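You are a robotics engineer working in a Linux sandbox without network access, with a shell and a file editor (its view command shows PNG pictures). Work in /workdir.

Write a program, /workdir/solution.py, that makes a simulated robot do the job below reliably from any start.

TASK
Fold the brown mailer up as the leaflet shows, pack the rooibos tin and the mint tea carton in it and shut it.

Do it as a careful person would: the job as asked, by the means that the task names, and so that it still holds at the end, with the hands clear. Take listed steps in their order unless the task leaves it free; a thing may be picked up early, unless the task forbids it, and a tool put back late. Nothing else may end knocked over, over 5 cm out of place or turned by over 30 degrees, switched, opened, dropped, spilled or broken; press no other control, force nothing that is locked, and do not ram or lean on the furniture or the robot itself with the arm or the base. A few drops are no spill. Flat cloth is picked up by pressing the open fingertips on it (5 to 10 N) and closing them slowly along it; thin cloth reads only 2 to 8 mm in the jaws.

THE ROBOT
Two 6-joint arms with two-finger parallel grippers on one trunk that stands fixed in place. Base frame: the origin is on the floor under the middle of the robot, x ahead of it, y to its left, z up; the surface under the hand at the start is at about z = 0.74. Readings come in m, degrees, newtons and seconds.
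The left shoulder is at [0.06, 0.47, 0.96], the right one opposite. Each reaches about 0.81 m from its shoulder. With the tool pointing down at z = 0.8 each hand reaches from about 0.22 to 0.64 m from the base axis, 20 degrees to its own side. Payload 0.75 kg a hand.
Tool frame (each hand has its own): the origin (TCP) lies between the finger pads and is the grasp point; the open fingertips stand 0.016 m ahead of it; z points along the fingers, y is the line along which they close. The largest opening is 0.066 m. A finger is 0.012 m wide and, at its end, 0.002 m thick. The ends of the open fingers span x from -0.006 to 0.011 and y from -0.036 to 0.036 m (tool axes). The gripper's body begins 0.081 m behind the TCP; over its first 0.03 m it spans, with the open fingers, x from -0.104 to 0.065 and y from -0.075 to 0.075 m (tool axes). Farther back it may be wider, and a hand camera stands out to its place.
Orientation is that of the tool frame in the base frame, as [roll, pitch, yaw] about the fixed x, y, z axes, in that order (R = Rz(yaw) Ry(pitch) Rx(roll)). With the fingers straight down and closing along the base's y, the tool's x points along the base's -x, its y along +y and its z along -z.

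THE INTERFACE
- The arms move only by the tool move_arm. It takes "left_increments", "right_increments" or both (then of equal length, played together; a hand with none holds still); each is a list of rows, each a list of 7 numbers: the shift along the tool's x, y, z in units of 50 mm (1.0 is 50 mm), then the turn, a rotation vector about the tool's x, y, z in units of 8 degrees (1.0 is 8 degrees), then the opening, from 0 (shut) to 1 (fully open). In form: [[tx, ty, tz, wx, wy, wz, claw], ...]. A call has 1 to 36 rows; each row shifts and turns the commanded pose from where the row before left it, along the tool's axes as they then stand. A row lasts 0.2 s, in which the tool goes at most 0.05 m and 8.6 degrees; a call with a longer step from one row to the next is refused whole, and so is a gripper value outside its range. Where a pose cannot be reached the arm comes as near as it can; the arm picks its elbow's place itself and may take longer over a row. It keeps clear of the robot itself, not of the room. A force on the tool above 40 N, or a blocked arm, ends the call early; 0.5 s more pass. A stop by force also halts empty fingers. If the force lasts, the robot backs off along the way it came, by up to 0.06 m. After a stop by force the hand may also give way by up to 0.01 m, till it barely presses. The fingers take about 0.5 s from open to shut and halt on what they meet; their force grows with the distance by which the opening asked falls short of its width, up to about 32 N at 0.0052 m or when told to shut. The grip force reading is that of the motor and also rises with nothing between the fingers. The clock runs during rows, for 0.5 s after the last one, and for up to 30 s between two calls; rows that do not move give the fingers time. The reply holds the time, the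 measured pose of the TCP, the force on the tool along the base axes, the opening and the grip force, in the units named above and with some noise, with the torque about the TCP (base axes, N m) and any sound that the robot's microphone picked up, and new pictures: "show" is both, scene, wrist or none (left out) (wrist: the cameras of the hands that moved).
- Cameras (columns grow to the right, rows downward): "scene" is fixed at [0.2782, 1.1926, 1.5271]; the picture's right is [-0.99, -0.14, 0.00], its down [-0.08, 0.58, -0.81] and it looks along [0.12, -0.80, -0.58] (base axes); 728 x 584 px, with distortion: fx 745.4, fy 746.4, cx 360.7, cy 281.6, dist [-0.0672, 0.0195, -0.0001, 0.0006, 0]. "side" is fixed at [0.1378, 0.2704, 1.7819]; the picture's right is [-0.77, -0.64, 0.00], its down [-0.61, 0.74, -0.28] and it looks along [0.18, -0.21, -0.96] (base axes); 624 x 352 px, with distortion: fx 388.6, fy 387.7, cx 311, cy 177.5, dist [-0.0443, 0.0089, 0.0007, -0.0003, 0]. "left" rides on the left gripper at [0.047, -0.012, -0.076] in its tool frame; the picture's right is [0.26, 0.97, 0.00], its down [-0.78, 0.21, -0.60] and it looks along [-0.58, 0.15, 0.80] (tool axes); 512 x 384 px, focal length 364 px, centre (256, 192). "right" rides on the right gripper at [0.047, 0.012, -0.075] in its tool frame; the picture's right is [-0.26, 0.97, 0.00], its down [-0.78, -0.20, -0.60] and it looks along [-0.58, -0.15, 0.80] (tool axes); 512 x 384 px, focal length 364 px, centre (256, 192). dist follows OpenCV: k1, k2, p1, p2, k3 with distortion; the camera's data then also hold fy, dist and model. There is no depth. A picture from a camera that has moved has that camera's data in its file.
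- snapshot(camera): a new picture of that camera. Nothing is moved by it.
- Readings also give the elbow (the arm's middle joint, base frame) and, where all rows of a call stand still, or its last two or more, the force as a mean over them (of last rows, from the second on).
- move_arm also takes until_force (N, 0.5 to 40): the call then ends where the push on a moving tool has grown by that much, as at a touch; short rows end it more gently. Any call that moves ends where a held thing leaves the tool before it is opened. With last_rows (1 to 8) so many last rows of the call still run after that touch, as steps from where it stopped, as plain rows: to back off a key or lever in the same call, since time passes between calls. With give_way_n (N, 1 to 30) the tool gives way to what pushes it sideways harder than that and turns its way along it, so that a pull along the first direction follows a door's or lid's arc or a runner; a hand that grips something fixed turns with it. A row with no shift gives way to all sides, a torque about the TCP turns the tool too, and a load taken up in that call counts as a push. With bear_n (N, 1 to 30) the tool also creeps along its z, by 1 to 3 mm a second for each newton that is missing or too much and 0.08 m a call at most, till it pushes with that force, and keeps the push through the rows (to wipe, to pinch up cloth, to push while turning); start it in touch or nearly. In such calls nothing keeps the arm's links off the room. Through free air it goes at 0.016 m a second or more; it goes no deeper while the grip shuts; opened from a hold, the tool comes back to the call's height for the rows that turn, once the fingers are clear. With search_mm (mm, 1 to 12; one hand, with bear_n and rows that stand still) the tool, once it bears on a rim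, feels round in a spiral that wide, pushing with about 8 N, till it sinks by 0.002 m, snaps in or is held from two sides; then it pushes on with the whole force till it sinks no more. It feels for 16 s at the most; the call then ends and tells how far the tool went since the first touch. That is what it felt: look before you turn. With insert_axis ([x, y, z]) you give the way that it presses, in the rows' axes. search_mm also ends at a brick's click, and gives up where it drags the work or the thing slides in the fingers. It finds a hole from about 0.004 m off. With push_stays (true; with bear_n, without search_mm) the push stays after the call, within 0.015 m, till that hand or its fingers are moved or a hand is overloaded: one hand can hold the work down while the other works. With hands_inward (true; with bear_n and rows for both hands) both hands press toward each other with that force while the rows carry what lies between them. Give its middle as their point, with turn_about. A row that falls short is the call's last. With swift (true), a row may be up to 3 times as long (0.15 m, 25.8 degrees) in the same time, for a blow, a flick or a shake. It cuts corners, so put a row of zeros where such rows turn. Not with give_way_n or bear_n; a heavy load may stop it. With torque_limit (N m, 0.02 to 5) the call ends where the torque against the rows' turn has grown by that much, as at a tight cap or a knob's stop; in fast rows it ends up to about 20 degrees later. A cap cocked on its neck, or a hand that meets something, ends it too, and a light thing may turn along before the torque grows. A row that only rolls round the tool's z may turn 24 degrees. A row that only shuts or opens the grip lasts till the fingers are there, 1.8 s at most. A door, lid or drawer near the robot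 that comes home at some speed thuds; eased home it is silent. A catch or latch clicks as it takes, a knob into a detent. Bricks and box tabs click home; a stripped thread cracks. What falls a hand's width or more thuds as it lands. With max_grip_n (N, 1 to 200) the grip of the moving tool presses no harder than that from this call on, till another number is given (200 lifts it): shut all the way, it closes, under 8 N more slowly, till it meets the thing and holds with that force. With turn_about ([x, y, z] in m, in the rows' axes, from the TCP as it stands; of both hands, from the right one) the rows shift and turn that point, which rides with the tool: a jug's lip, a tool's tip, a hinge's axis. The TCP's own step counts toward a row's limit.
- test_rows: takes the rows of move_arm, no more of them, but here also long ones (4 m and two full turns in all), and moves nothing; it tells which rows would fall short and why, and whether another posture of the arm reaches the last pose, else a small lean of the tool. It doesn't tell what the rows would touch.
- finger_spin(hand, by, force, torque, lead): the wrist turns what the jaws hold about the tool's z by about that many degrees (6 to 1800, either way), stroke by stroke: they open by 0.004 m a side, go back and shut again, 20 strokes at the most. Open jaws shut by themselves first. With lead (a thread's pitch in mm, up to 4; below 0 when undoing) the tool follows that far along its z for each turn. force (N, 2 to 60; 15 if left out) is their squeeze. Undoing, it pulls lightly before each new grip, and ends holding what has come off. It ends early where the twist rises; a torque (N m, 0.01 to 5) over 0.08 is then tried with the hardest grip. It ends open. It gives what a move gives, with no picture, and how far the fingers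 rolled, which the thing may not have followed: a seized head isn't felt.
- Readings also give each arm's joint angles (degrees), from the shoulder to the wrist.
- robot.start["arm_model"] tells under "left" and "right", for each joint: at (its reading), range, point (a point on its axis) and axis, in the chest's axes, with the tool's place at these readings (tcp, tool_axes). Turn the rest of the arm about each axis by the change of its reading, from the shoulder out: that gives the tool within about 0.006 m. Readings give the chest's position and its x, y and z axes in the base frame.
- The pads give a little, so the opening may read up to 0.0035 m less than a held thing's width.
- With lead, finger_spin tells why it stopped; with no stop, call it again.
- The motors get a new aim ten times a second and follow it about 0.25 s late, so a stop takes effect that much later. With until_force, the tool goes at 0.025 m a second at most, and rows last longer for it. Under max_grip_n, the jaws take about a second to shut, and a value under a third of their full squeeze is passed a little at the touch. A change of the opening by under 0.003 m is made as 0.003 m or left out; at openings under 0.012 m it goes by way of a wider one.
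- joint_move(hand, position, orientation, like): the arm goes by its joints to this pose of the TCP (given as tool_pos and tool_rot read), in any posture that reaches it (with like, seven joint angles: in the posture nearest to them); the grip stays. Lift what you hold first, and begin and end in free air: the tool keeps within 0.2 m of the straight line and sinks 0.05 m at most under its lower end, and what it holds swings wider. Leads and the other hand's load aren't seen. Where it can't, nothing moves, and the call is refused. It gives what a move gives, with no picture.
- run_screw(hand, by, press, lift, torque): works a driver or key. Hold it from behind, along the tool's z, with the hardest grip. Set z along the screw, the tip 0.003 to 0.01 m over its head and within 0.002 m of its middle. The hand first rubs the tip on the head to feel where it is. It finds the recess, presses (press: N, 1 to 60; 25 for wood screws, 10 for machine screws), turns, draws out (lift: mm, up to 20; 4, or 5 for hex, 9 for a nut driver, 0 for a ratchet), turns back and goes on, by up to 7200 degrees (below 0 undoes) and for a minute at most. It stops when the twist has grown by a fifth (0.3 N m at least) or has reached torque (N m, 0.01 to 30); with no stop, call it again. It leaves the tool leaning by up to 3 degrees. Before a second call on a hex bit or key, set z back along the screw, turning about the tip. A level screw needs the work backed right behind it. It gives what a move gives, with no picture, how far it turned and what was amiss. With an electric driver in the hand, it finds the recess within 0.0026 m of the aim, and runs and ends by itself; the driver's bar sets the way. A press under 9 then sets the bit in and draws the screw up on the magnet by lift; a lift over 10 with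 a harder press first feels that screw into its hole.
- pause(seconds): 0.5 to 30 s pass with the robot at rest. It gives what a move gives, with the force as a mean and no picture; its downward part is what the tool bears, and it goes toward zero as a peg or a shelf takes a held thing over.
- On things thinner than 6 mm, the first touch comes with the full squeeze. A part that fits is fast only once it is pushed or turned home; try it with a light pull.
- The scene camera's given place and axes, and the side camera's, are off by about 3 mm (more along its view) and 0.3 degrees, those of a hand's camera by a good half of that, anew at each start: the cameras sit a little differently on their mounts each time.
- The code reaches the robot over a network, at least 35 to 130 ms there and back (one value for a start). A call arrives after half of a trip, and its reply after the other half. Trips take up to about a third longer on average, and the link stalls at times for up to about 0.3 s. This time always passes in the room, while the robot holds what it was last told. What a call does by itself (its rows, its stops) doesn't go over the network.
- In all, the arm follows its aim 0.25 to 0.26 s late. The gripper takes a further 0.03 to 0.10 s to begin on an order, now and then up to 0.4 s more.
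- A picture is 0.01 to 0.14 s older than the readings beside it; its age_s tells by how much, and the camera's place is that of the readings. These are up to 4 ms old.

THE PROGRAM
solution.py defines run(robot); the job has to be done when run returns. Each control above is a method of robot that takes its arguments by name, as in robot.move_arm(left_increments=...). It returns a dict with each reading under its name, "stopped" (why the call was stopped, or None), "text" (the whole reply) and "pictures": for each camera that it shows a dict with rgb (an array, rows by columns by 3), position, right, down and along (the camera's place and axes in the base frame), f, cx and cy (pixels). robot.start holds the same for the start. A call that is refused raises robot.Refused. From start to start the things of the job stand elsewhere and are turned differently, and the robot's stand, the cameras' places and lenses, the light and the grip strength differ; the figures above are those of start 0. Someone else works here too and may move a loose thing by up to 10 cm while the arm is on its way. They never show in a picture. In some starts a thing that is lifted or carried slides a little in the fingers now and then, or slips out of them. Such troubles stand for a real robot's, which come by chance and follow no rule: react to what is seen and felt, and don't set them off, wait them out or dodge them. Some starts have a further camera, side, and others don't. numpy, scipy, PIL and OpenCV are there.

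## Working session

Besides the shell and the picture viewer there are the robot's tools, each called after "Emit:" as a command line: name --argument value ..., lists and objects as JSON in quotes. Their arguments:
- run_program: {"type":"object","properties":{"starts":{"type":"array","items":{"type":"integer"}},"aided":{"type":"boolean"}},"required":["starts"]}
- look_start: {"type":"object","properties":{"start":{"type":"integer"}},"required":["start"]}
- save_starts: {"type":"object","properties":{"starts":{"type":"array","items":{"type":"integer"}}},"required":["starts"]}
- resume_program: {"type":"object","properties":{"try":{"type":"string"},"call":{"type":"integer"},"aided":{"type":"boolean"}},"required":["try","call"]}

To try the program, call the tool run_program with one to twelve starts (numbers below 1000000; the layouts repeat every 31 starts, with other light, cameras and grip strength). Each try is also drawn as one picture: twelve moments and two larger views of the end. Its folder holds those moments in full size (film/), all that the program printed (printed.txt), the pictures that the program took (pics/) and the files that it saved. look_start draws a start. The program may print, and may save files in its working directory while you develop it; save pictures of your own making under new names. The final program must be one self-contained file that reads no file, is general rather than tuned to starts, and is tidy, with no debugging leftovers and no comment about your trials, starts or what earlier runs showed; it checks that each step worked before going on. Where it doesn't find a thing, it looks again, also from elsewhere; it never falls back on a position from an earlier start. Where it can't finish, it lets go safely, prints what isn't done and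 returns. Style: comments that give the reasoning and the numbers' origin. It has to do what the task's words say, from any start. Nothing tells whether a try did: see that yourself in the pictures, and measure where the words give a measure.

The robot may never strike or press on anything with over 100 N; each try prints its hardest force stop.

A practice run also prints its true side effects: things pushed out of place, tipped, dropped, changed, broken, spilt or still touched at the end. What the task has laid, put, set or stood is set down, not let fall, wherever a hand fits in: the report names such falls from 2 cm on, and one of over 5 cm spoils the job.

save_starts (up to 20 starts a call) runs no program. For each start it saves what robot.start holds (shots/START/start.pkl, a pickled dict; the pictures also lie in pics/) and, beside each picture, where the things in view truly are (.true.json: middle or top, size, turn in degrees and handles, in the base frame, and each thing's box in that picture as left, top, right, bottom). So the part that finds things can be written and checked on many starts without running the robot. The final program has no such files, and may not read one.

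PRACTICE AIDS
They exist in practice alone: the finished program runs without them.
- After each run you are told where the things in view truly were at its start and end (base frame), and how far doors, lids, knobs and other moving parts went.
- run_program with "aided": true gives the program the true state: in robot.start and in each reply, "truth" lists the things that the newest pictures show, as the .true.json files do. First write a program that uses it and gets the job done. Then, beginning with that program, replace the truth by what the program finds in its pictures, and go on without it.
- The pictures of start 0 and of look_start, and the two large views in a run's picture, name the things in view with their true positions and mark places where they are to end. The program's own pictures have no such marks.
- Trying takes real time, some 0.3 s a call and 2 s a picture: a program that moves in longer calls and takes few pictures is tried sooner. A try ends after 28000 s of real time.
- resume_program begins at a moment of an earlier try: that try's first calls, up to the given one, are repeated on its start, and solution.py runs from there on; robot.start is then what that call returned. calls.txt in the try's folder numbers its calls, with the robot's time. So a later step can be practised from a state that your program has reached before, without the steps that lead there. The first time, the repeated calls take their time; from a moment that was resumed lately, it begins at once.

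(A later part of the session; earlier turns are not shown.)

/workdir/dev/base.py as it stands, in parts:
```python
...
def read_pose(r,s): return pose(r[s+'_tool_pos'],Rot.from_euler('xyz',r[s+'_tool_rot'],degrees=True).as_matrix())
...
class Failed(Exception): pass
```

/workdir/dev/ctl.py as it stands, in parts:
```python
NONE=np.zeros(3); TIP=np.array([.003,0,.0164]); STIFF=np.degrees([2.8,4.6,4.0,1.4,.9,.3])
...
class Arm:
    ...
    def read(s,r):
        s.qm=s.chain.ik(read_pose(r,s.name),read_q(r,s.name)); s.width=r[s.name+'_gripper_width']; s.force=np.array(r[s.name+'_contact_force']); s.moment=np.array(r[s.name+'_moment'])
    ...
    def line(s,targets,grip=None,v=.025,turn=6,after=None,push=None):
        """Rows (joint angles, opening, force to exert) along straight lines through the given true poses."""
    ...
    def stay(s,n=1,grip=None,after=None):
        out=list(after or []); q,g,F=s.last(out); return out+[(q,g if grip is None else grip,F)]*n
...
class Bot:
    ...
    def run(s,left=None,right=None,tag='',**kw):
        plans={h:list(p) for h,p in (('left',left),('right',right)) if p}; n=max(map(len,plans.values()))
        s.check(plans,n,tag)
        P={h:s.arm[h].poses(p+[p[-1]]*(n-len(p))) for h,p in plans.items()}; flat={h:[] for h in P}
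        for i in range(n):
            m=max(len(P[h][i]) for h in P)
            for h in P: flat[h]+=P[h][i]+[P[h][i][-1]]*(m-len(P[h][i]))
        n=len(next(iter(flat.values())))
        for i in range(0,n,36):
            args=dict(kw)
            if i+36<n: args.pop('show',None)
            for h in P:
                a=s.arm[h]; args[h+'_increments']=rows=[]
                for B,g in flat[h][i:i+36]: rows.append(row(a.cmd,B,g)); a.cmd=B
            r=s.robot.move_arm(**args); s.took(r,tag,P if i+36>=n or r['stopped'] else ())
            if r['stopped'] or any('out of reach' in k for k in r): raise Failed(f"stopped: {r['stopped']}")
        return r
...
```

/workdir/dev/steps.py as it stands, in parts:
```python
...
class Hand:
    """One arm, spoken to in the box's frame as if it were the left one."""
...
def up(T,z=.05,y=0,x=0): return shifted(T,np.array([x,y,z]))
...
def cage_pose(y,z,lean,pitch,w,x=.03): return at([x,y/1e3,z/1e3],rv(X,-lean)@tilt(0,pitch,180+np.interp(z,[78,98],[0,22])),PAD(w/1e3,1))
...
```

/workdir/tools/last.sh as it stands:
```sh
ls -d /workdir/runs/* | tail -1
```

```bash
cd /workdir; cat dev/kin.py dev/card.py dev/sight.py
```

```text
class Chain:
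    J=[0,1,3,4,5,6]
    def __init__(s,m,chest=(0,0,0.96)):
        s.at=np.radians(np.array(m['at'])[s.J]); s.lim=np.radians(np.array(m['range'])[s.J])
        s.pt=np.array(m['point'])[s.J]+chest; s.ax=np.array([unit(m['axis'][j]) for j in s.J])
        U,_,V=np.linalg.svd(np.array(m['tool_axes']).T)
        s.T0=pose(np.array(m['tcp'])+chest,U@V)
        s.K=np.array([[[0,-a[2],a[1]],[a[2],0,-a[0]],[-a[1],a[0],0]] for a in s.ax]); s.K2=s.K@s.K
    def fk(s,q,full=False):
        d=(q-s.at)[:,None,None]; Rs=np.eye(3)+np.sin(d)*s.K+(1-np.cos(d))*s.K2
        R=np.eye(3); p=np.zeros(3); P=np.empty((6,3)); A=np.empty((6,3))
        for i in range(6):
            P[i]=R@s.pt[i]+p; A[i]=R@s.ax[i]; R=R@Rs[i]; p=P[i]-R@s.pt[i]
        T=pose(p,R)@s.T0
        if not full: return T
        return T,np.vstack([np.cross(A,T[:3,3]-P).T,A.T]),P
    def ik(s,T,q,n=40):
        q=np.array(q,float)
        for _ in range(n):
            C,J,_=s.fk(q,True)
            e=np.r_[T[:3,3]-C[:3,3],rotvec(T[:3,:3]@C[:3,:3].T)]
            if np.abs(e).max()<1e-6: break
            d=J.T@np.linalg.solve(J@J.T+1e-6*np.eye(6),e)
            q+=d*min(1,0.4/np.abs(d).max())
        return q
    def posture(s,T):
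        """Joint angles for a pose with the elbow up and the wrist bent down."""
        w=T[:3,3]-.2*T[:3,2]-s.pt[0]; a=-np.arctan2(w[1],w[0]); q=np.array([a,.5,1.4,0,1.2,0])
        q[5]=min(np.radians(np.arange(-180,180,60)),key=lambda r:gap(s.fk(np.r_[q[:5],r]),T)[1])
        q=s.ik(T,q)
        if q[4]<0: q[3:]=q[3]+np.pi,-q[4],q[5]+np.pi
        return (q+np.pi)%(2*np.pi)-np.pi
    def room(s,q): return np.degrees(np.minimum(q-s.lim[:,0],s.lim[:,1]-q).min())
def read_q(r,h): return np.radians(np.array(r[h+'_joint angles'])[Chain.J])
BULK=np.array([[(-35,-77,-112),(27,77,-70)],[(-35,-25,-215),(25,25,-112)],[(-112,-22,-150),(-35,22,-93)],[(27,-32,-97),(63,32,-72)]])/1e3
def hand_boxes(w):
    finger=np.array([[(-26,5,-70),(24,32,-40)],[(-18,3,-40),(17,22,-10)],[(-10,0,-10),(13,12,16)]])/1e3+[0,w/2,0]
    return np.concatenate([BULK,finger,np.sort(finger*[1,-1,1],1)])
_CORNERS=np.array([p for p in np.ndindex(4,4,4) if sum(v in (0,3) for v in p)>=2])/3
def hand_points(w):
    b=hand_boxes(w); return (b[:,None,0]+_CORNERS*(b[:,1]-b[:,0])[:,None]).reshape(-1,3)
def spacing(A,wa,B,wb):
    """Least distance between two hands."""
    def one(A,wa,B,wb):
        D=np.linalg.inv(B)@A; p=(hand_points(wa)@D[:3,:3].T+D[:3,3])[:,None]; b=hand_boxes(wb)
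        return np.maximum(b[:,0]-p,p-b[:,1]).max(2).min()
    return min(one(A,wa,B,wb),one(B,wb,A,wa))
THICK=0.0028
def _arc(cx,cy,r,a0,a1,n=5): return [(cx+r*np.cos(a),cy+r*np.sin(a)) for a in np.radians(np.linspace(a0,a1,n))]
def _sym(half): return half+[(x,-y) for x,y in half[::-1]]
def make_panels():
    P={}
    P['base']=(None,None,None,_sym([(-56.5,98.3),(56.5,98.3)]))
    P['front']=('base',(-56.5,0),(0,1),_sym(_arc(-119,0,10,0,90)+[(-119,95),(-56.5,95)]))
    P['back']=('base',(56.5,0),(0,-1),_sym([(56.5,95),(119.5,95)]))
    P['lid']=('back',(119.5,0),(0,-1),_sym([(119.5,88),(229.2,88)]))
    P['tuck']=('lid',(229.2,0),(0,-1),_sym([(229.2,83.3)]+_arc(268,65.3,18,90,0)))
    for n,s in (('L',1),('R',-1)):
        m=lambda pts:[(x,s*y) for x,y in pts]
        ear=[(59,95),(59,142.7),(63,146.6),(101,146.6),(115.6,120.5),(117.5,95)]
        P['fear'+n]=('front',(0,95*s),(s,0),m([(-x,y) for x,y in ear]))
        P['bear'+n]=('back',(0,95*s),(s,0),m(ear))
        P['wing'+n]=('lid',(0,87*s),(s,0),m([(121.7,88),(126,101),(137.5,115.7),(152.5,130),(168.7,141.3),(204.5,141.3),(223,88)]))
        P['outer'+n]=('base',(0,98.3*s),(s,0),m([(-57.5,98.3),(-57.5,161.4),(57.5,161.4),(57.5,98.3)]))
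        P['top'+n]=('outer'+n,(0,161.4*s),(s,0),m([(-53.3,161.4),(-53.1,168.1),(53.1,168.1),(53.3,161.4)]))
        P['inner'+n]=('top'+n,(0,168.1*s),(s,0),m([(-53.1,168.1),(-51,228.6),(-40,228.6),(-38,231.6),(-21,231.6),(-19,228.6),(19,228.6),(21,231.6),(38,231.6),(40,228.6),(51,228.6),(53.1,168.1)]))
    return P
PANELS=make_panels()
SLOTS=[[(x*18,s*89.5),(x*41,s*89.5),(x*41,s*93.5),(x*18,s*93.5)] for x in (1,-1) for s in (1,-1)]
from scipy.ndimage import map_coordinates
TABLE=0.74
FLAPS=[n for n in PANELS if n!='base']
def sign(h): return 1 if h=='left' else -1
def nudge(T,x): return T@pose(x[:3],cv2.Rodrigues(np.asarray(x[3:6],float))[0])
def apply(T,P): return np.asarray(P,float)@T[:3,:3].T+T[:3,3]
def inv(T): return pose(-T[:3,:3].T@T[:3,3],T[:3,:3].T)
MOUNT={h:pose([.0471,-.0124*sign(h),-.0752],frame([-.5768,.1528*sign(h),.8025],x=[.256*sign(h),.9667,0])) for h in SIDES}
def lens(pic,Q):
    """Pixels (array indices) of points given in the camera's own frame."""
    z=np.maximum(Q[...,2],1e-3); x=Q[...,0]/z; y=Q[...,1]/z
    if 'dist' in pic:
        k1,k2,p1,p2,k3=pic['dist']; r=np.minimum(x*x+y*y,2); g=1+k1*r+k2*r*r+k3*r**3
        x,y=x*g+2*p1*x*y+p2*(r+2*x*x),y*g+p1*(r+2*y*y)+2*p2*x*y
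    return np.stack([x*pic['f']+pic['cx']-.5,y*pic.get('fy',pic['f'])+pic['cy']-.5],-1)
def sample(img,u): return map_coordinates(img,[u[...,1],u[...,0]],order=1,cval=np.nan)
def fold(angles):
    """Pose of every panel (flat card coordinates in m, z = 0 mid-card) in the box frame."""
    T={'base':pose([0,0,THICK/2],np.eye(3))}
    for n,a in zip(FLAPS,angles):
        parent,p,ax,_=PANELS[n]; p=np.array([*p,0])/1e3; R=cv2.Rodrigues(np.array([*ax,0.])*a)[0]
        T[n]=T[parent]@pose(p-R@p,R)
    return T
def chain_of(n): return [] if n=='base' else [n]+chain_of(PANELS[n][0])
OUTLINE={n:np.c_[np.array(v[3],float)/1e3,np.zeros(len(v[3]))] for n,v in PANELS.items()}
def _edges():
    rows=[]
    inside=lambda n,q:cv2.pointPolygonTest(np.float32(PANELS[n][3]),(float(q[0]),float(q[1])),False)>=0
    for k,n in enumerate(PANELS):
        for hole,poly in [(False,PANELS[n][3])]+([(True,s) for s in SLOTS] if n=='base' else []):
            p=np.array(poly,float); turn=np.sign(cv2.contourArea(np.float32(p),True))*(-1 if hole else 1)
            for a,c in zip(p,np.roll(p,-1,0)):
                L=np.linalg.norm(c-a)
                if L<3.5: continue
                t=(c-a)/L; out=np.array([t[1],-t[0]])*turn; m=max(1,int(L/4))
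                for u in (np.arange(m)+.5)/m:
                    q=a+u*(c-a); nb=[o for o in PANELS if o!=n and inside(o,q+.7*out)]
                    crease=-1 if not nb else FLAPS.index(n if PANELS[n][0]==nb[0] else nb[0]) if (PANELS[n][0]==nb[0] or PANELS[nb[0]][0]==n) else -2
                    if crease>-2: rows.append((k,crease,*q/1e3,0,*t,0,*out,0))
    return np.array(rows)
EDGES=_edges()
MOVES=np.array([[f in chain_of(n) for f in FLAPS] for n in PANELS])
def _halfplanes(n):
    p=cv2.convexHull(np.float32(PANELS[n][3]))[:,0].astype(float)/1e3; t=np.roll(p,-1,0)-p; N=np.c_[t[:,1],-t[:,0]]/np.linalg.norm(t,axis=1)[:,None]
    return N,(N*p).sum(1)
SIDES_OF={n:_halfplanes(n) for n in PANELS}
def first_hit(T,eye,P,skip=None,margin=0.):
    """For rays from eye through P: the nearest panel's index (-1: none) and how far along (1 = at P)."""
    best=np.full(len(P),np.inf); which=np.full(len(P),-1)
    for k,n in enumerate(PANELS):
        I=inv(T[n]); e=apply(I,eye); d=apply(I,P)-e; N,c=SIDES_OF[n]
        t=(np.sign(e[2])*THICK/2-e[2])/np.where(abs(d[:,2])<1e-9,1e-9,d[:,2])
        ok=(t>0)&(t<best)&(((e[:2]+t[:,None]*d[:,:2])@N.T-c).max(1)<margin)
        if skip is not None: ok&=skip!=k
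        best[ok]=t[ok]; which[ok]=k
    return which,best
FINGER=np.array([[(-1.7,33,16.4),(7.8,33,16.4)],[(-1.7,33,16.4),(-18.2,37.5,-30)],[(7.8,36.3,16.4),(17.4,55.6,-30)]])/1e3
class View:
    """One picture, with the joint angles it was taken at and its colours made ready."""
    def __init__(s,name,pic,q=None,width=None):
        s.name,s.pic,s.q,s.width=name,pic,q,width
        L=np.log(cv2.GaussianBlur(pic['rgb'].astype(np.float32),(0,0),0.7)+4)
        s.light=L[...,1]; s.red=L[...,0]-L[...,1]; s.blue=L[...,2]-L[...,1]
        s.soft=cv2.GaussianBlur(np.dstack([s.red,s.blue]),(0,0),1.0)
    def balance(s,table):
        """Labels: +1 card, -1 table, 0 anything else."""
        r,b=s.soft[...,0]-table[0],s.soft[...,1]-table[1]
        s.card=(r>.19)&(r<.6)&(b<-.08)&(b>-.6)&(s.light>np.log(30))
        s.green=(abs(r)<.085)&(abs(b)<.07)&(s.light>np.log(40))
        s.label=s.card.astype(np.float32)-s.green
    def table_tint(s):
        m=(s.soft[...,0]<-.02)&(s.soft[...,0]>-.32)&(s.soft[...,0]+s.soft[...,1]<-.18)&(s.soft[...,0]+s.soft[...,1]>-.4)&(s.light>np.log(70))
        return np.median(s.soft[m],0) if m.mean()>.03 else None
class World:
    CAM={'left':slice(6,12),'right':slice(18,24),'scene':slice(24,30),'side':slice(30,36)}
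    OFF={'left':slice(0,6),'right':slice(12,18)}
    BOX=slice(36,39); HINGE=slice(39,55); N=55
    def __init__(s,chains):
        s.chain=chains; s.x=np.zeros(s.N); s.tint={}
        arm=list(np.radians([1.5,1.5,1.5,3,3,3]))+[.0012,.0012,.002]+[.003]*3; fixed=[.003,.003,.006]+[.006]*3
        s.P=np.diag(np.array(arm*2+fixed*2+[.1,.1,.5]+[1e-4]*16)**2)
    def box(s,x=None):
        x=(s.x if x is None else x)[s.BOX]; return pose([x[0],x[1],TABLE],rv([0,0,1],np.degrees(x[2])))
    def panels(s,x=None):
        x=s.x if x is None else x; B=s.box(x); return {n:B@T for n,T in fold(x[s.HINGE]).items()}
    def angle(s,n): return np.degrees(s.x[s.HINGE][FLAPS.index(n)])
    def reset(s,i,sigma,value=None):
        if value is not None: s.x[i]=value
        s.P[i,:]=0; s.P[:,i]=0; s.P[i,i]=sigma**2
    def expect(s,sigma=10,**deg):
        for n,a in deg.items(): s.reset(39+FLAPS.index(n),np.radians(sigma),None if a is None else np.radians(a))
    def loosen(s,m=.005,deg=2):
        i=np.arange(36,39); s.P[i,i]+=np.array([m,m,np.radians(deg)])**2
    def view(s,name,pic,q=None,width=None):
        v=View(name,pic,q,width)
        if name not in s.tint:
            t=v.table_tint()
            if t is not None: s.tint[name]=t
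        v.balance(s.tint.get(name,(-.14,-.12))); return v
    def camera(s,v,x=None):
        x=s.x if x is None else x
        if v.name in SIDES: T=s.chain[v.name].fk(v.q+x[s.OFF[v.name]])@MOUNT[v.name]
        else: T=pose(v.pic['position'],frame(v.pic['along'],x=v.pic['right']))
        return nudge(T,x[s.CAM[v.name]])
    def hand_mask(s,v,scale=1,grow=8):
        """Where the camera's own fingers are in its picture."""
        H,W=v.light.shape; m=np.zeros((H//scale,W//scale),np.uint8)
        if v.name in SIDES:
            I=inv(nudge(MOUNT[v.name],s.x[s.CAM[v.name]])); p=np.vstack([FINGER.reshape(-1,3),[[.023,.038,-.055],[-.027,.04,-.055],[.023,.066,-.055]]])
            for k in (1,-1):
                u=lens(v.pic,apply(I,(p-[0,.033-v.width/2,0])*[1,k,1])); u=cv2.convexHull(np.int32(u/scale))
                cv2.fillPoly(m,[u],1); cv2.polylines(m,[u],True,1,max(1,2*grow//scale))
        return m>0
    def silhouette(s,v,x,scale):
        H,W=v.light.shape; m=np.zeros((H//scale,W//scale),np.uint8); I=inv(s.camera(v,x))
        for n,T in s.panels(x).items():
            Q=apply(I@T,OUTLINE[n])
            if Q[:,2].max()>.02:
                Q[:,2]=np.maximum(Q[:,2],.02); cv2.fillPoly(m,[np.int32(((lens(v.pic,Q)+.5)/scale-.5)*8)],1,8,3)
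        return m
    def coarse(s,views,rounds=8,n=100,scale=4):
        """Cross-entropy search within the present uncertainty for the best cover of the card-coloured pixels."""
        labels=[cv2.resize(v.label,None,fx=1/scale,fy=1/scale,interpolation=cv2.INTER_AREA)*~s.hand_mask(v,scale) for v in views]
        L=np.linalg.cholesky(s.P+1e-14*np.eye(s.N)); rng=np.random.default_rng(0)
        J=np.vstack([s.jacobian(v,s.x,*s.edges(v,s.x,False)[:4]) for v in views])@L
        _,sv,V=np.linalg.svd(J/np.sqrt(max(len(J),1)),full_matrices=False); V=V[sv>1.5]
        if not len(V): return s.x.copy()
        A=L@V.T; score=lambda y:sum((s.silhouette(v,s.x+A@y,scale)*l).sum() for v,l in zip(views,labels))-8*y@y
        mean=np.zeros(len(V)); C=np.eye(len(V))*1.5; best=(score(mean),mean)
        for _ in range(rounds):
            Y=rng.multivariate_normal(mean,C,n); f=np.array([score(y) for y in Y]); top=Y[np.argsort(-f)[:n//8]]
            if f.max()>best[0]: best=(f.max(),top[0])
            C=.35*C+.65*(top-top.mean(0)).T@(top-top.mean(0))/len(top)+.3*np.outer(top.mean(0)-mean,top.mean(0)-mean); mean=top.mean(0)
        return s.x+A@(mean if score(mean)>best[0] else best[1])
    def edges(s,v,x,hide=True):
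        """The card's edges that the view should show: points, panel, pixel and outward normal in the picture."""
        C=s.camera(v,x); I=inv(C); T=s.panels(x); eye=C[:3,3]; M=np.array(list(T.values()))
        k=EDGES[:,0].astype(int); crease=EDGES[:,1].astype(int); R=M[k,:3,:3]
        P,t,o=(np.einsum('nij,nj->ni',R,EDGES[:,i:i+3]) for i in (2,5,8)); P+=M[k,:3,3]
        ray=eye-P; ray/=np.linalg.norm(ray,axis=1)[:,None]; facing=(R[:,:,2]*ray).sum(1); P+=R[:,:,2]*(np.sign(facing)*THICK/2)[:,None]
        Q=apply(I,P); u=lens(v.pic,Q); H,W=v.light.shape
        ok=(Q[:,2]>.03)&(u>4).all(1)&(u<[W-5,H-5]).all(1)&(abs(facing)>.17)&((crease<0)|(abs(x[s.HINGE][crease])>.6))
        ok[ok]&=~s.hand_mask(v)[u[ok,1].astype(int),u[ok,0].astype(int)]
        if hide: ok[ok]&=first_hit(T,eye,P[ok],k[ok],-.0005)[1]>1-.004/Q[ok,2]
        P,k,u,t,o=P[ok],k[ok],u[ok],t[ok],o[ok]
        dt=lens(v.pic,apply(I,P+t*1e-4))-u; n=np.c_[dt[:,1],-dt[:,0]]/(np.linalg.norm(dt,axis=1)[:,None]+1e-12)
        n*=np.sign(((lens(v.pic,apply(I,P+o*1e-4))-u)*n).sum(1))[:,None]
        return P,k,u,n,crease[ok]
    def jacobian(s,v,x,P,k,u,n):
        """How far each edge point moves along its normal (pixels) for a change of each unknown."""
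        C=s.camera(v,x); Q=apply(inv(C),P); J=np.zeros((len(P),s.N))
        g=np.stack([((lens(v.pic,Q+e*1e-6)-u)*n).sum(1)/1e-6 for e in np.eye(3)],1)@C[:3,:3].T
        turn=lambda axis,point:(np.cross(axis,P-point)*g).sum(1)
        J[:,s.CAM[v.name]]=-np.c_[g@C[:3,:3],np.stack([turn(a,C[:3,3]) for a in C[:3,:3].T],1)]
        if v.name in SIDES:
            _,A,O=s.chain[v.name].fk(v.q+x[s.OFF[v.name]],True); J[:,s.OFF[v.name]]=-np.stack([turn(a,o) for a,o in zip(A[3:].T,O)],1)
        J[:,s.BOX]=np.c_[g[:,:2],turn([0,0,1],s.box(x)[:3,3])]; T=s.panels(x)
        for i,f in enumerate(FLAPS):
            _,p,ax,_=PANELS[f]; J[:,39+i]=turn(T[f][:3,:3]@[*ax,0],apply(T[f],[p[0]/1e3,p[1]/1e3,0]))*MOVES[k,i]
        return J
    def search(s,v,u,n,reach):
        """Offset along each normal to the place where an even card face ends, and whether one was found."""
        d=np.arange(-reach-4,reach+2.1,.5); q=u[:,None]+d[None,:,None]*n[:,None]; t=np.c_[n[:,1],-n[:,0]][:,None]
        line=lambda img:(sample(img,q-1.5*t)+sample(img,q)+sample(img,q+1.5*t))/3
        L,R,card=line(v.light),line(v.red),line(v.card.astype(np.float32)); i=np.arange(8,len(d)-4); d=d[i]
        g=(abs(L[:,i-2]-L[:,i+2])+2*np.maximum(R[:,i-2]-R[:,i+2],0))*card[:,i-6]*np.exp(-(abs(L[:,i-8]-L[:,i-4])/.12)**2)
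        step=np.nan_to_num(np.hypot(L[:,i-1]-L[:,i+1],R[:,i-1]-R[:,i+1])); g=np.nan_to_num(g)
        peak=np.zeros_like(g,bool); peak[:,1:-1]=(step[:,1:-1]>=step[:,:-2])&(step[:,1:-1]>step[:,2:])
        j=(np.minimum(g,.4)*peak*np.exp(-.5*(d/reach)**2)).argmax(1); r=np.arange(len(j)); ok=peak[r,j]&(g[r,j]>.09); j=np.clip(j,1,len(d)-2)
        a,b,c=step[r,j-1],step[r,j],step[r,j+1]
        return d[j]+.25*np.clip((a-c)/(a-2*b+c-1e-9),-2,2),ok
    def update(s,views,x=None,reaches=(12,7,4,3)):
        """Iterated Kalman update from the edges. Each picture gets its own small pose error, so none is trusted too far."""
        x=(s.x if x is None else x).copy(); m=len(views); N=s.N+6*m; z=np.r_[x,np.zeros(6*m)]; z0=np.r_[s.x,np.zeros(6*m)]
        I0=np.zeros((N,N)); I0[:s.N,:s.N]=np.linalg.inv(s.P); I0[s.N:,s.N:]=np.diag(np.tile([.0004]*3+[.0012]*3,m)**-2.)
        for reach in reaches:
            Js,es,info=[],[],[]
            for i,v in enumerate(views):
                P,k,u,n,_=s.edges(v,z[:s.N]); J=np.zeros((len(P),N)); J[:,:s.N]=s.jacobian(v,z[:s.N],P,k,u,n); J[:,s.N+6*i:s.N+6*i+6]=J[:,s.CAM[v.name]]
                own=J[:,s.N:]@z[s.N:]; e,ok=s.search(v,u+n*own[:,None],n,reach); Js.append(J[ok]); es.append(e[ok]); info.append((k,ok))
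            J,e=np.vstack(Js),np.concatenate(es); dz=np.zeros(N); tol=reach/3.5
            for _ in range(10):
                w=1/(1+((e-J@dz)/tol)**2)**2/max(tol,1.2)**2; A=I0+J.T@(J*w[:,None]); dz=np.linalg.solve(A,J.T@(w*e)-I0@(z-z0))
            z+=dz
        good=abs(e-J@dz)<1.3; k=np.concatenate([k for k,_ in info]); hit=np.concatenate([k[ok] for k,ok in info])[good]
        s.seen={n:((hit==i).sum(),(k==i).sum()) for i,n in enumerate(PANELS)}
        return z[:s.N],np.linalg.inv(A)[:s.N,:s.N],len(hit),len(k)
    def look(s,views,wide=False):
        fits=[s.update(views)]
        if wide or fits[0][2]<.7*fits[0][3]: fits.append(s.update(views,s.coarse(views)))
        x,P,good,total=max(fits,key=lambda f:f[2])
        if good>=max(20,.4*total): s.x,s.P=x,P
        return good,total
    def mount_from_fingers(s,v):
        """The open fingers' edges are fixed to the tool, so they show how the camera sits on it."""
        S=np.concatenate([FINGER+[0,v.width/2-.033,0],(FINGER+[0,v.width/2-.033,0])*[1,-1,1]]); i=s.CAM[v.name]; grey=np.exp(v.light)
        P=(S[:,None,0]+np.linspace(.15,.8,8)[None,:,None]*(S[:,None,1]-S[:,None,0])).reshape(-1,3); t=np.repeat(S[:,1]-S[:,0],8,0)
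        mid=np.repeat([[.001,.041,-.005],[.001,-.041,-.005]],24,0)
        pix=lambda m,P:lens(v.pic,apply(inv(nudge(MOUNT[v.name],m)),P))
        m=s.x[i].copy()
        for reach in (14,5):
            u=pix(m,P); dt=pix(m,P+t*1e-3)-u; n=np.c_[dt[:,1],-dt[:,0]]/np.linalg.norm(dt,axis=1)[:,None]; n*=np.sign(((u-pix(m,mid))*n).sum(1))[:,None]
            d=np.arange(-reach,reach,.25); q=u[:,None]+d[None,:,None]*n[:,None]
            g=np.nan_to_num(sample(grey,q+.7*n[:,None])-sample(grey,q-.7*n[:,None]))*(sample(grey,q-3*n[:,None])<90); ok=g.max(1)>8; e=d[g.argmax(1)][ok]
            J=np.zeros((ok.sum(),s.N)); J[:,i]=np.stack([((pix(m+1e-6*a,P)-u)*n).sum(1)/1e-6 for a in np.eye(6)],1)[ok]
            e=e+J[:,i]@(m-s.x[i]); w=np.ones(len(e))
            for _ in range(6):
                C=np.linalg.inv(np.linalg.inv(s.P)+J.T@(J*w[:,None])/2**2); dx=C@(J.T@(w*e))/2**2; w=1/(1+((e-J@dx)/1.5)**2)**2
            m=s.x[i]+dx[i]
        s.x,s.P=s.x+dx,C
    def plan_view(s,v,z,res):
        X,Y=np.meshgrid(np.arange(-.15,.95,res),np.arange(-.75,.75,res),indexing='ij'); Q=apply(inv(s.camera(v)),np.stack([X,Y,X*0+z],-1))
        u=lens(v.pic,Q).astype(np.float32); u[Q[...,2]<.03]=-9
        return cv2.remap(v.label*~s.hand_mask(v),u[...,0],u[...,1],cv2.INTER_LINEAR)
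    def find_blank(s,views,res=.005):
        """Search the whole table for the flat blank; returns the share of its area that fits."""
        L=sum(s.plan_view(v,TABLE+THICK,res) for v in views).clip(-1,1).astype(np.float32); best=(-1,)
        for yaw in np.arange(-75,76,3):
            m=np.zeros((131,131),np.uint8)
            for p in OUTLINE.values(): cv2.fillPoly(m,[np.int32((p@rv([0,0,1],yaw).T/res+65)[:,1::-1]*8)],1,8,3)
            t=2.*m-cv2.dilate(m,np.ones((13,13),np.uint8)); _,f,_,(j,i)=cv2.minMaxLoc(cv2.matchTemplate(L,np.float32(t),cv2.TM_CCORR))
            best=max(best,(f/abs(t).sum(),-.15+(i+65)*res,-.75+(j+65)*res,np.radians(yaw)))
        for i,a,sg in zip(range(36,39),best[1:],(.015,.015,.06)): s.reset(i,sg,a)
        return best[0]
```

```bash
cd /workdir; cat tools/mk.py tools/o.sh tools/pics.py tools/dry.py; ls runs | tail -5; cat runs/054_start18/out.txt | cut -c1-260; tail -8 runs/054_start18/calls.txt | cut -c1-200
```

```text
# usage: mk.py script[,script..] [try call]  -> solution.py (dev build, optional embedded state for resume)
import sys,pickle,glob
import numpy as np
src=''.join(open(f'/workdir/dev/{f}.py').read()+'\n' for f in ('base','kin','card','sight','ctl','devrun'))
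st=None; arm=None
if len(sys.argv)>2:
    R=glob.glob(f'/workdir/runs/{sys.argv[2]}*')[0]
    L=pickle.load(open(R+'/log.pkl','rb')); st=[l for l in L if l.get('n')==int(sys.argv[3])][-1]['state']
    arm=pickle.load(open(f"/workdir/shots/{int(R.split('start')[1].split('_')[0])%31}/start.pkl",'rb'))['arm_model']
open('/workdir/solution.py','w').write(src+f'STATE={st!r}\nARM={arm!r}\n'+''.join(open(f'/workdir/dev/{f}.py').read()+'\n' for f in sys.argv[1].split(',')))
R=$(sh /workdir/tools/last.sh); echo $R; awk '{i=index($0,"| T "); if(i>0){h=substr($0,1,i); n=split(substr($0,i+4),a," "); o=""; p=a[1]" "a[2]" "a[3]; if(p!=pp)o=" T "p; pp=p; for(k=4;k<=n;k++){split(a[k],kv,"="); d=kv[2]-L[kv[1]]; if(d>1.5||d<-1.5||kv[2]==""){o=o" "a[k]; L[kv[1]]=kv[2]}} print h o} else print}' $R/out.txt | cut -c1-${2:-200} | tail -n ${1:-80}
# usage: pics.py n:cam[,n:cam...] [cols] [zoom]  -> tmp/v.png from the latest run's log (cam l,r,s; s is cropped round the box)
import sys,pickle,glob,cv2,numpy as np
R=sorted(glob.glob('/workdir/runs/*/log.pkl'),key=lambda p:__import__('os').path.getmtime(p))[-1] if len(sys.argv)<5 else glob.glob(f'/workdir/runs/{sys.argv[4]}*/log.pkl')[0]
L={l['n']:l for l in pickle.load(open(R,'rb'))}; ims=[]; cols=int(sys.argv[2]) if len(sys.argv)>2 else 3; z=float(sys.argv[3]) if len(sys.argv)>3 else .8
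for it in sys.argv[1].split(','):
    n,c=it.split(':'); l=L[int(n)]; p=l['r']['pictures'][dict(l='left',r='right',s='scene',d='side')[c]]; im=p['rgb'][...,::-1]
    if c in 'sd':
        x=pickle.loads(l['state'])['w']['x']; d=np.array([x[36]+.02,x[37],.8])-p['position']; u=np.array([d@p['right'],d@p['down']])/(d@p['along'])*p['f']+[p['cx'],p['cy']]
        im=cv2.getRectSubPix(np.ascontiguousarray(im),(256,192),(float(u[0]),float(u[1])))
    im=cv2.resize((255*(im/255.)**.75).astype(np.uint8),(int(512*z),int(384*z)),interpolation=cv2.INTER_CUBIC); cv2.putText(im,f"{it} {l['tag']}",(4,14),0,.5,(0,255,255),1); ims.append(im)
ims+=[ims[0]*0]*(-len(ims)%cols); cv2.imwrite('/workdir/tmp/v.png',np.vstack([np.hstack(ims[i:i+cols]) for i in range(0,len(ims),cols)]))
# dry run of solution.py against a perfect fake robot: catches reach / clearance / syntax errors. usage: dry.py try call
import sys,pickle,glob,numpy as np,os
os.chdir('/workdir/tmp'); G={}; exec(open('/workdir/solution.py').read(),G)
L=pickle.load(open(glob.glob(f'/workdir/runs/{sys.argv[1]}*')[0]+'/log.pkl','rb')); r0=[l for l in L if l.get('n')==int(sys.argv[2])][-1]['r']
Bot=G['Bot']
def run(s,left=None,right=None,tag='',**kw):
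    plans={h:list(p) for h,p in (('left',left),('right',right)) if p}; n=max(map(len,plans.values())); s.check(plans,n,tag)
    for h,p in plans.items():
        a=s.arm[h]; Q=np.degrees([x[0] for x in p]); jump=np.abs(np.diff(np.vstack([np.degrees(a.q),Q]),axis=0)).max(); a.poses(p); a.qm=a.q.copy(); a.width=max(a.grip*.066,.002)
        print(tag,h[0],len(p),'rows q',Q[-1].round().astype(int),'min|q5| %.0f jump %.0f'%(np.abs(Q[:,4]).min(),jump))
    return s.r
Bot.run=run; Bot.look=lambda s,*a,**k:None; Bot.note=lambda s:None; Bot.settle=lambda s,*a,**k:None
class R: start=r0
G['job'](Bot(R))
050_start18
051_start18
052_start18
053_start18
054_start18
#106 cage r 12 -166 96 e 1 -1 1 F -6 -5 4 w66 | T 408 -2 0 back=86 bearL=99 bearR=98 front=4 innerR=20 outerR=52 topR=50 wingL=3
#107 roll3 r 21 -100 67 e 1 0 2 F -6 -6 5 w66 | T 408 -2 0 back=86 bearL=99 bearR=102 front=4 innerR=30 outerR=72 topR=80
    0.4
#108 roll4 r 21 -84 69 e 2 -1 2 F -5 -8 6 w46 | T 408 -2 0 back=87 bearL=99 bearR=99 front=4 innerR=30 outerR=82 topR=77
    1.2
   CLOSE roll6: hands 6
#109 roll6 r 20 -86 48 e 2 1 5 F -4 -6 5 w30 | T 408 -2 0 back=88 bearL=99 front=4 innerR=54 lid=-2 outerR=89 topR=93
    0.2
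   CLOSE roll7: hands 7
#110 roll7 r 20 -87 46 e 2 3 6 F 1 0 1 w20 stopped in row 4 (right hand): the held thing left the tool;|   ODD {'stopped in row 4 (right hand)': 'the held thing left the tool; the commanded pose is now the measured one'}
T 408 -2 0 back=88 bearL=99 front=4 innerR=64 outerR=89 topR=98
EXC Failed('stopped: stopped in row 4 (right hand): the held thing left the tool; the commanded pose is now the measured one') ['job:653', 'run:500', 'run:425']
103 335.9 s move_arm
104 338.6 s move_arm
105 342.1 s move_arm
106 346.7 s move_arm
107 350.6 s move_arm
108 352.1 s move_arm
109 354.3 s move_arm
110 357.1 s move_arm
```

```bash
cd /workdir
python3 - <<'EOF'
s=open('dev/ctl.py').read()
s=s.replace("""            if r['stopped'] or any('out of reach' in k for k in r): raise Failed(f"stopped: {r['stopped']}")""","""            if r['stopped'] and 'left the tool' in r['stopped']:
                for h in P: s.arm[h].cmd=read_pose(r,h)
                return r
            if r['stopped'] or any('out of reach' in k for k in r): raise Failed(f"stopped: {r['stopped']}")""")
open('dev/ctl.py','w').write(s)
EOF
cat > dev/e29.py <<'EOF'
def job(b):
    O,H=Hand(b,'left'),Hand(b,'right')
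    T=cage_pose(76,33,6,38,30); H.run(H.line(T),'centre')
    H.run(H.stay(6,0),'pinch'); print(b.r['right_grasp_force'],b.r['right_gripper_width'])
    T=cage_pose(90,33,3,38,9); H.run(H.line(T),'centre'); print(b.r['right_grasp_force'],b.r['right_gripper_width'])
    for f in (8,16): H.run(H.stay(3,after=H.line(T,push=Z*f)),'up'); print(b.r['right_grasp_force'],b.r['right_gripper_width'])
    for f in (0,-10,-20): H.run(H.stay(3,after=H.line(T,push=Z*f)),'down'); print(b.r['right_grasp_force'],b.r['right_gripper_width'])
EOF
python3 tools/mk.py steps,e29 054 109
```

```text
(no output)
```

Emit:
resume_program --try "054_start18" --call 109 --aided true

```text
start 18: the program ran to its end; ended at 367 s after 8 calls; force stops 0; side effects: mailer is still touched; mailer right side is still touched; mailer right inner is still touched; picture: runs/055_start18/film.png
truly, at the start (base frame, m): brown mailer middle [0.304, -0.007, 0.741], turned -88.0 degrees; rooibos tin middle [0.378, 0.31, 0.749], turned -57.0 degrees; brown mailer inside top [0.308, -0.006, 0.743], turned -88.0 degrees; mint tea carton middle [0.396, -0.294, 0.749], turned 32.0 degrees; brown mailer right back ear middle [0.396, -0.123, 0.741], turned to 0.0 degrees (shut 90.0, open 0.0); brown mailer right wall top middle [0.311, -0.171, 0.741], turned to 0.0 degrees (shut 90.0, open 0.0); brown mailer right inner wall middle [0.312, -0.206, 0.741], turned to 0.0 degrees (shut 90.0, open 0.0); brown mailer right outer wall middle [0.31, -0.137, 0.741], turned to -0.0 degrees (shut 90.0, open 0.0); brown mailer right lid wing middle [0.483, -0.11, 0.741], turned to 0.0 degrees (shut 90.0, open 0.0); brown mailer right front ear middle [0.223, -0.13, 0.741], turned to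 -0.0 degrees (shut 90.0, open 0.0); brown mailer left inner wall middle [0.296, 0.192, 0.741], turned to 0.0 degrees (shut 90.0, open 0.0); brown mailer back wall middle [0.392, -0.003, 0.741], turned to -0.0 degrees (shut 90.0, open 0.0); brown mailer left wall top middle [0.298, 0.158, 0.741], turned to 0.0 degrees (shut 90.0, open 0.0); brown mailer left back ear middle [0.386, 0.117, 0.741], turned to 0.0 degrees (shut 90.0, open 0.0); brown mailer left outer wall middle [0.299, 0.123, 0.741], turned to -0.0 degrees (shut 90.0, open 0.0); brown mailer lid middle [0.479, 0.0, 0.741], turned to -0.0 degrees (shut 90.0, open 0.0)
truly, at the end (base frame, m): brown mailer middle [0.408, -0.002, 0.741], turned -90.0 degrees; rooibos tin middle [0.378, 0.31, 0.749], turned -57.0 degrees; brown mailer inside top [0.412, -0.002, 0.743], turned -90.0 degrees; mint tea carton middle [0.404, -0.289, 0.749], turned 31.0 degrees; brown mailer right back ear middle [0.441, -0.097, 0.773], turned to 89.5 degrees (shut 90.0, open 0.0); brown mailer right inner wall middle [0.408, -0.094, 0.776], turned to 108.9 degrees (shut 90.0, open 0.0); brown mailer right wall top middle [0.408, -0.097, 0.806], turned to 71.2 degrees (shut 90.0, open 0.0); brown mailer right outer wall middle [0.408, -0.1, 0.773], turned to 89.9 degrees (shut 90.0, open 0.0); brown mailer left back ear middle [0.441, 0.089, 0.773], turned to 98.5 degrees (shut 90.0, open 0.0); brown mailer back wall middle [0.466, -0.002, 0.773], turned to 86.8 degrees (shut 90.0, open 0.0); brown mailer left outer wall middle [0.408, 0.128, 0.742], turned to 0.6 degrees (shut 90.0, open 0.0); brown mailer right lid wing middle [0.472, -0.112, 0.86], turned to -0.1 degrees (shut 90.0, open 0.0); brown mailer front wall middle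 [0.32, -0.002, 0.744], turned to 3.8 degrees (shut 90.0, open 0.0); brown mailer left front ear middle [0.321, 0.118, 0.744], turned to 0.8 degrees (shut 90.0, open 0.0); brown mailer right front ear middle [0.321, -0.122, 0.743], turned to -0.0 degrees (shut 90.0, open 0.0); brown mailer lid middle [0.472, -0.002, 0.859], turned to -1.0 degrees (shut 90.0, open 0.0)
truly, parts that move: brown mailer right back ear turns from 90 (shut) to 0 (open) degrees: 0 at the start, 0 to 89.5 on the way, 89.5 at the end; brown mailer right wall top turns from 90 (shut) to 0 (open) degrees: 0 at the start, 0 to 96.8 on the way, 71.2 at the end; brown mailer right inner wall turns from 90 (shut) to 0 (open) degrees: 0 at the start, 0 to 110.1 on the way, 108.9 at the end; brown mailer right outer wall turns from 90 (shut) to 0 (open) degrees: -0 at the start, -0 to 91.7 on the way, 89.9 at the end; brown mailer right lid wing turns from 90 (shut) to 0 (open) degrees: 0 at the start, -0.1 to 0 on the way, -0.1 at the end; brown mailer right front ear turns from 90 (shut) to 0 (open) degrees: -0 at the start, -0 to -0 on the way, -0 at the end; brown mailer left inner wall turns from 90 (shut) to 0 (open) degrees: 0 at the start, 0 to 0 on the way, 0 at the end; brown mailer back wall turns from 90 (shut) to 0 (open) degrees: -0 at the start, -0 to 87.8 on the way, 86.8 at the end
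```

```bash
cd /workdir; sh tools/o.sh 40 220
```

```text
/workdir/runs/055_start18
#110 centre r 19 -89 46 e 1 3 3 F -3 -5 4 w31 | T 408 -2 0 back=88 bearL=99 front=4 innerR=59 lid=-2 outerR=89 topR=97
#111 pinch r 18 -88 46 e 0 4 4 F 6 8 4 w18 | T 407 -2 0 innerR=70 topR=93
32.6 0.0177
#112 centre r 16 -89 47 e -2 6 3 F -2 -1 1 w18 | T 406 -3 -1
33.0 0.0175
#113 up r 19 -92 50 e 1 3 6 F 1 5 -12 w8 | T 408 -2 0 bearR=90 innerR=110 topR=70
32.7 0.0085
#114 up r 19 -91 51 e 2 4 7 F -4 0 -17 w8 |
33.2 0.0083
#115 down r 19 -91 50 e 2 4 6 F 1 7 11 w8 |
33.2 0.0083
#116 down r 19 -92 49 e 2 4 6 F 6 10 19 w8 |
32.8 0.0083
#117 down r 19 -92 49 e 1 3 5 F 9 14 22 w8 |
32.6 0.0085
```

```bash
cd /workdir
cat > dev/e29.py <<'EOF'
def job(b):
    O,H=Hand(b,'left'),Hand(b,'right')
    for lean in (0,-3,-6,-9,-13):
        T=cage_pose(90,33,lean,38,9); H.run(H.stay(2,after=H.line(T,push=-Z*10)),f'lean{lean}'); print(b.r['right_grasp_force'],b.r['right_gripper_width'],H.a.moment)
    for w in (.012,.015): H.run(H.stay(5,w),f'open{w}')
EOF
python3 tools/mk.py steps,e29 055 115
```

```text
(no output)
```

Emit:
resume_program --try "055_start18" --call 115 --aided true

```text
start 18: the program ran to its end; ended at 366 s after 2 calls; force stops 0; side effects: mailer is still touched; mailer right side is still touched; mailer right inner is still touched; picture: runs/056_start18/film.png
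truly, at the start (base frame, m): brown mailer middle [0.304, -0.007, 0.741], turned -88.0 degrees; rooibos tin middle [0.378, 0.31, 0.749], turned -57.0 degrees; brown mailer inside top [0.308, -0.006, 0.743], turned -88.0 degrees; mint tea carton middle [0.396, -0.294, 0.749], turned 32.0 degrees; brown mailer right back ear middle [0.396, -0.123, 0.741], turned to 0.0 degrees (shut 90.0, open 0.0); brown mailer right wall top middle [0.311, -0.171, 0.741], turned to 0.0 degrees (shut 90.0, open 0.0); brown mailer right inner wall middle [0.312, -0.206, 0.741], turned to 0.0 degrees (shut 90.0, open 0.0); brown mailer right outer wall middle [0.31, -0.137, 0.741], turned to -0.0 degrees (shut 90.0, open 0.0); brown mailer right lid wing middle [0.483, -0.11, 0.741], turned to 0.0 degrees (shut 90.0, open 0.0); brown mailer right front ear middle [0.223, -0.13, 0.741], turned to -0.0 degrees (shut 90.0, open 0.0); brown mailer left inner wall middle [0.296, 0.192, 0.741], turned to 0.0 degrees (shut 90.0, open 0.0); brown mailer back wall middle [0.392, -0.003, 0.741], turned to -0.0 degrees (shut 90.0, open 0.0); brown mailer left wall top middle [0.298, 0.158, 0.741], turned to 0.0 degrees (shut 90.0, open 0.0); brown mailer left back ear middle [0.386, 0.117, 0.741], turned to 0.0 degrees (shut 90.0, open 0.0); brown mailer left outer wall middle [0.299, 0.123, 0.741], turned to -0.0 degrees (shut 90.0, open 0.0); brown mailer lid middle [0.479, 0.0, 0.741], turned to -0.0 degrees (shut 90.0, open 0.0)
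truly, at the end (base frame, m): brown mailer middle [0.408, -0.002, 0.741], turned -90.0 degrees; rooibos tin middle [0.378, 0.31, 0.749], turned -57.0 degrees; brown mailer inside top [0.412, -0.002, 0.743], turned -90.0 degrees; mint tea carton middle [0.404, -0.289, 0.749], turned 31.0 degrees; brown mailer right inner wall middle [0.408, -0.094, 0.775], turned to 104.9 degrees (shut 90.0, open 0.0); brown mailer right wall top middle [0.408, -0.097, 0.805], turned to 75.4 degrees (shut 90.0, open 0.0); brown mailer right outer wall middle [0.408, -0.1, 0.773], turned to 90.3 degrees (shut 90.0, open 0.0); brown mailer left back ear middle [0.441, 0.089, 0.773], turned to 98.5 degrees (shut 90.0, open 0.0); brown mailer back wall middle [0.466, -0.002, 0.773], turned to 86.8 degrees (shut 90.0, open 0.0); brown mailer left outer wall middle [0.408, 0.128, 0.742], turned to 0.6 degrees (shut 90.0, open 0.0); brown mailer right lid wing middle [0.472, -0.112, 0.86], turned to -0.1 degrees (shut 90.0, open 0.0); brown mailer front wall middle [0.32, -0.002, 0.744], turned to 3.8 degrees (shut 90.0, open 0.0); brown mailer left front ear middle [0.321, 0.118, 0.744], turned to 0.8 degrees (shut 90.0, open 0.0); brown mailer right front ear middle [0.321, -0.122, 0.743], turned to -0.0 degrees (shut 90.0, open 0.0); brown mailer lid middle [0.472, -0.002, 0.859], turned to -1.0 degrees (shut 90.0, open 0.0); brown mailer left lid wing middle [0.471, 0.108, 0.86], turned to 2.6 degrees (shut 90.0, open 0.0)
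truly, parts that move: brown mailer right back ear turns from 90 (shut) to 0 (open) degrees: 0 at the start, 0 to 89.5 on the way, 89.5 at the end; brown mailer right wall top turns from 90 (shut) to 0 (open) degrees: 0 at the start, 0 to 96.8 on the way, 75.4 at the end; brown mailer right inner wall turns from 90 (shut) to 0 (open) degrees: 0 at the start, 0 to 110.1 on the way, 104.9 at the end; brown mailer right outer wall turns from 90 (shut) to 0 (open) degrees: -0 at the start, -0 to 90.3 on the way, 90.3 at the end; brown mailer right lid wing turns from 90 (shut) to 0 (open) degrees: 0 at the start, -0.1 to 0 on the way, -0.1 at the end; brown mailer right front ear turns from 90 (shut) to 0 (open) degrees: -0 at the start, -0 to -0 on the way, -0 at the end; brown mailer left inner wall turns from 90 (shut) to 0 (open) degrees: 0 at the start, 0 to 0 on the way, 0 at the end; brown mailer back wall turns from 90 (shut) to 0 (open) degrees: -0 at the start, -0 to 87.8 on the way, 86.8 at the end
```

```bash
cd /workdir; sh tools/o.sh 40 220
```

```text
/workdir/runs/056_start18
   CLOSE lean0: hands 5
#116 lean0 r 19 -91 49 e 1 3 5 F -1 -3 12 w8 | T 408 -2 0 back=87 bearL=98 bearR=90 front=4 innerR=107 outerR=90 topR=73
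32.5 0.0083 [ 0.17 -0.45  0.22]
   CLOSE lean-3: hands 2
#117 lean-3 r 19 -90 49 e 2 4 5 F 1 -2 12 w8 | innerR=105 topR=75 wingL=3
33.0 0.0083 [ 0.43 -0.48  0.16]
   CLOSE lean-6: hands -3
EXC Failed('lean-6: hands would collide [ 0.4054 -0.005   0.0021]') ['job:653', 'run:503', 'run:412', 'check:441']
```

```bash
cd /workdir; cat > dev/e29.py <<'EOF'
def job(b):
    O,H=Hand(b,'left'),Hand(b,'right')
    O.run(O.line([O.aim,up(O.aim,.02,.005),up(O.aim,.08,.03),up(O.aim,.11,.12)],push=NONE),'leave')
    for lean in (-6,-9,-13,-18):
        T=cage_pose(90,33,lean,38,9); H.run(H.stay(2,after=H.line(T,push=-Z*10)),f'lean{lean}'); print(b.r['right_grasp_force'],b.r['right_gripper_width'],H.a.moment)
    for w in (.012,.015): H.run(H.stay(5,w),f'open{w}')
EOF
python3 tools/mk.py steps,e29 056 117
```

```text
(no output)
```

Emit:
resume_program --try "056_start18" --call 117 --aided true

```text
start 18: the program ran to its end; ended at 378 s after 7 calls; force stops 0; side effects: mailer right side is still touched; mailer right inner is still touched; picture: runs/057_start18/film.png
truly, at the start (base frame, m): brown mailer middle [0.304, -0.007, 0.741], turned -88.0 degrees; rooibos tin middle [0.378, 0.31, 0.749], turned -57.0 degrees; brown mailer inside top [0.308, -0.006, 0.743], turned -88.0 degrees; mint tea carton middle [0.396, -0.294, 0.749], turned 32.0 degrees; brown mailer right back ear middle [0.396, -0.123, 0.741], turned to 0.0 degrees (shut 90.0, open 0.0); brown mailer right wall top middle [0.311, -0.171, 0.741], turned to 0.0 degrees (shut 90.0, open 0.0); brown mailer right inner wall middle [0.312, -0.206, 0.741], turned to 0.0 degrees (shut 90.0, open 0.0); brown mailer right outer wall middle [0.31, -0.137, 0.741], turned to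 -0.0 degrees (shut 90.0, open 0.0); brown mailer right lid wing middle [0.483, -0.11, 0.741], turned to 0.0 degrees (shut 90.0, open 0.0); brown mailer right front ear middle [0.223, -0.13, 0.741], turned to -0.0 degrees (shut 90.0, open 0.0); brown mailer left inner wall middle [0.296, 0.192, 0.741], turned to 0.0 degrees (shut 90.0, open 0.0); brown mailer back wall middle [0.392, -0.003, 0.741], turned to -0.0 degrees (shut 90.0, open 0.0); brown mailer left wall top middle [0.298, 0.158, 0.741], turned to 0.0 degrees (shut 90.0, open 0.0); brown mailer left back ear middle [0.386, 0.117, 0.741], turned to 0.0 degrees (shut 90.0, open 0.0); brown mailer left outer wall middle [0.299, 0.123, 0.741], turned to -0.0 degrees (shut 90.0, open 0.0); brown mailer lid middle [0.479, 0.0, 0.741], turned to -0.0 degrees (shut 90.0, open 0.0)
truly, at the end (base frame, m): brown mailer middle [0.408, -0.004, 0.741], turned -90.0 degrees; rooibos tin middle [0.378, 0.31, 0.749], turned -57.0 degrees; brown mailer inside top [0.412, -0.004, 0.743], turned -90.0 degrees; mint tea carton middle [0.404, -0.289, 0.749], turned 31.0 degrees; brown mailer right outer wall middle [0.407, -0.102, 0.773], turned to 90.4 degrees (shut 90.0, open 0.0); brown mailer right inner wall middle [0.407, -0.096, 0.773], turned to 90.0 degrees (shut 90.0, open 0.0); brown mailer right wall top middle [0.407, -0.098, 0.804], turned to 90.5 degrees (shut 90.0, open 0.0); brown mailer left lid wing middle [0.47, 0.106, 0.86], turned to 2.6 degrees (shut 90.0, open 0.0); brown mailer right lid wing middle [0.47, -0.115, 0.86], turned to -0.1 degrees (shut 90.0, open 0.0); brown mailer back wall middle [0.466, -0.004, 0.773], turned to 87.3 degrees (shut 90.0, open 0.0); brown mailer right front ear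 middle [0.32, -0.123, 0.743], turned to -0.0 degrees (shut 90.0, open 0.0); brown mailer left wall top middle [0.408, 0.161, 0.742], turned to -0.0 degrees (shut 90.0, open 0.0); brown mailer left back ear middle [0.441, 0.087, 0.773], turned to 98.4 degrees (shut 90.0, open 0.0); brown mailer left inner wall middle [0.409, 0.195, 0.742], turned to -0.0 degrees (shut 90.0, open 0.0); brown mailer left outer wall middle [0.408, 0.126, 0.742], turned to 0.5 degrees (shut 90.0, open 0.0); brown mailer lid middle [0.471, -0.004, 0.859], turned to -1.1 degrees (shut 90.0, open 0.0)
truly, parts that move: brown mailer right back ear turns from 90 (shut) to 0 (open) degrees: 0 at the start, 0 to 89.5 on the way, 89.5 at the end; brown mailer right wall top turns from 90 (shut) to 0 (open) degrees: 0 at the start, 0 to 91.6 on the way, 90.5 at the end; brown mailer right inner wall turns from 90 (shut) to 0 (open) degrees: 0 at the start, 0 to 110.1 on the way, 90 at the end; brown mailer right outer wall turns from 90 (shut) to 0 (open) degrees: -0 at the start, -0 to 90.4 on the way, 90.4 at the end; brown mailer right lid wing turns from 90 (shut) to 0 (open) degrees: 0 at the start, -0.1 to 0 on the way, -0.1 at the end; brown mailer right front ear turns from 90 (shut) to 0 (open) degrees: -0 at the start, -0 to -0 on the way, -0 at the end; brown mailer left inner wall turns from 90 (shut) to 0 (open) degrees: 0 at the start, 0 to 0 on the way, -0 at the end; brown mailer back wall turns from 90 (shut) to 0 (open) degrees: -0 at the start, -0 to 87.3 on the way, 87.3 at the end
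```

```bash
cd /workdir; sh tools/o.sh 40 220
```

```text
/workdir/runs/057_start18
   CLOSE leave: hands 2
#118 leave l -2 164 129 e 3 -1 0 F 8 -6 -3 w0 | T 408 -2 0 back=87 bearL=98 innerR=105 outerR=90 topR=76 wingL=3
#119 lean-6 r 19 -90 49 e 1 3 5 F -1 -4 14 w9 | innerR=102 topR=79
33.0 0.009 [0.62 0.02 0.2 ]
#120 lean-9 r 19 -90 49 e 1 3 4 F -2 -5 12 w10 |   ODD {'heard': 'click, click'}
T 408 -2 0 back=87 bearL=98 innerR=98 outerR=90 topR=82 wingL=3
32.7 0.0097 [0.94 0.07 0.12]
#121 lean-13 r 19 -89 48 e 1 2 4 F -2 -6 13 w11 | innerR=96 topR=84
32.8 0.0112 [1.31 0.07 0.21]
#122 lean-18 r 19 -90 48 e 1 1 3 F -4 -8 11 w14 | innerR=89 topR=92
33.2 0.0138 [ 1.45 -0.38  0.29]
#123 open0.012 r 19 -90 48 e 1 1 3 F -4 -8 14 w15 |
#124 open0.015 r 15 -93 36 e -2 -2 -9 F -2 -4 6 w18 | T 408 -4 0 topR=90
```

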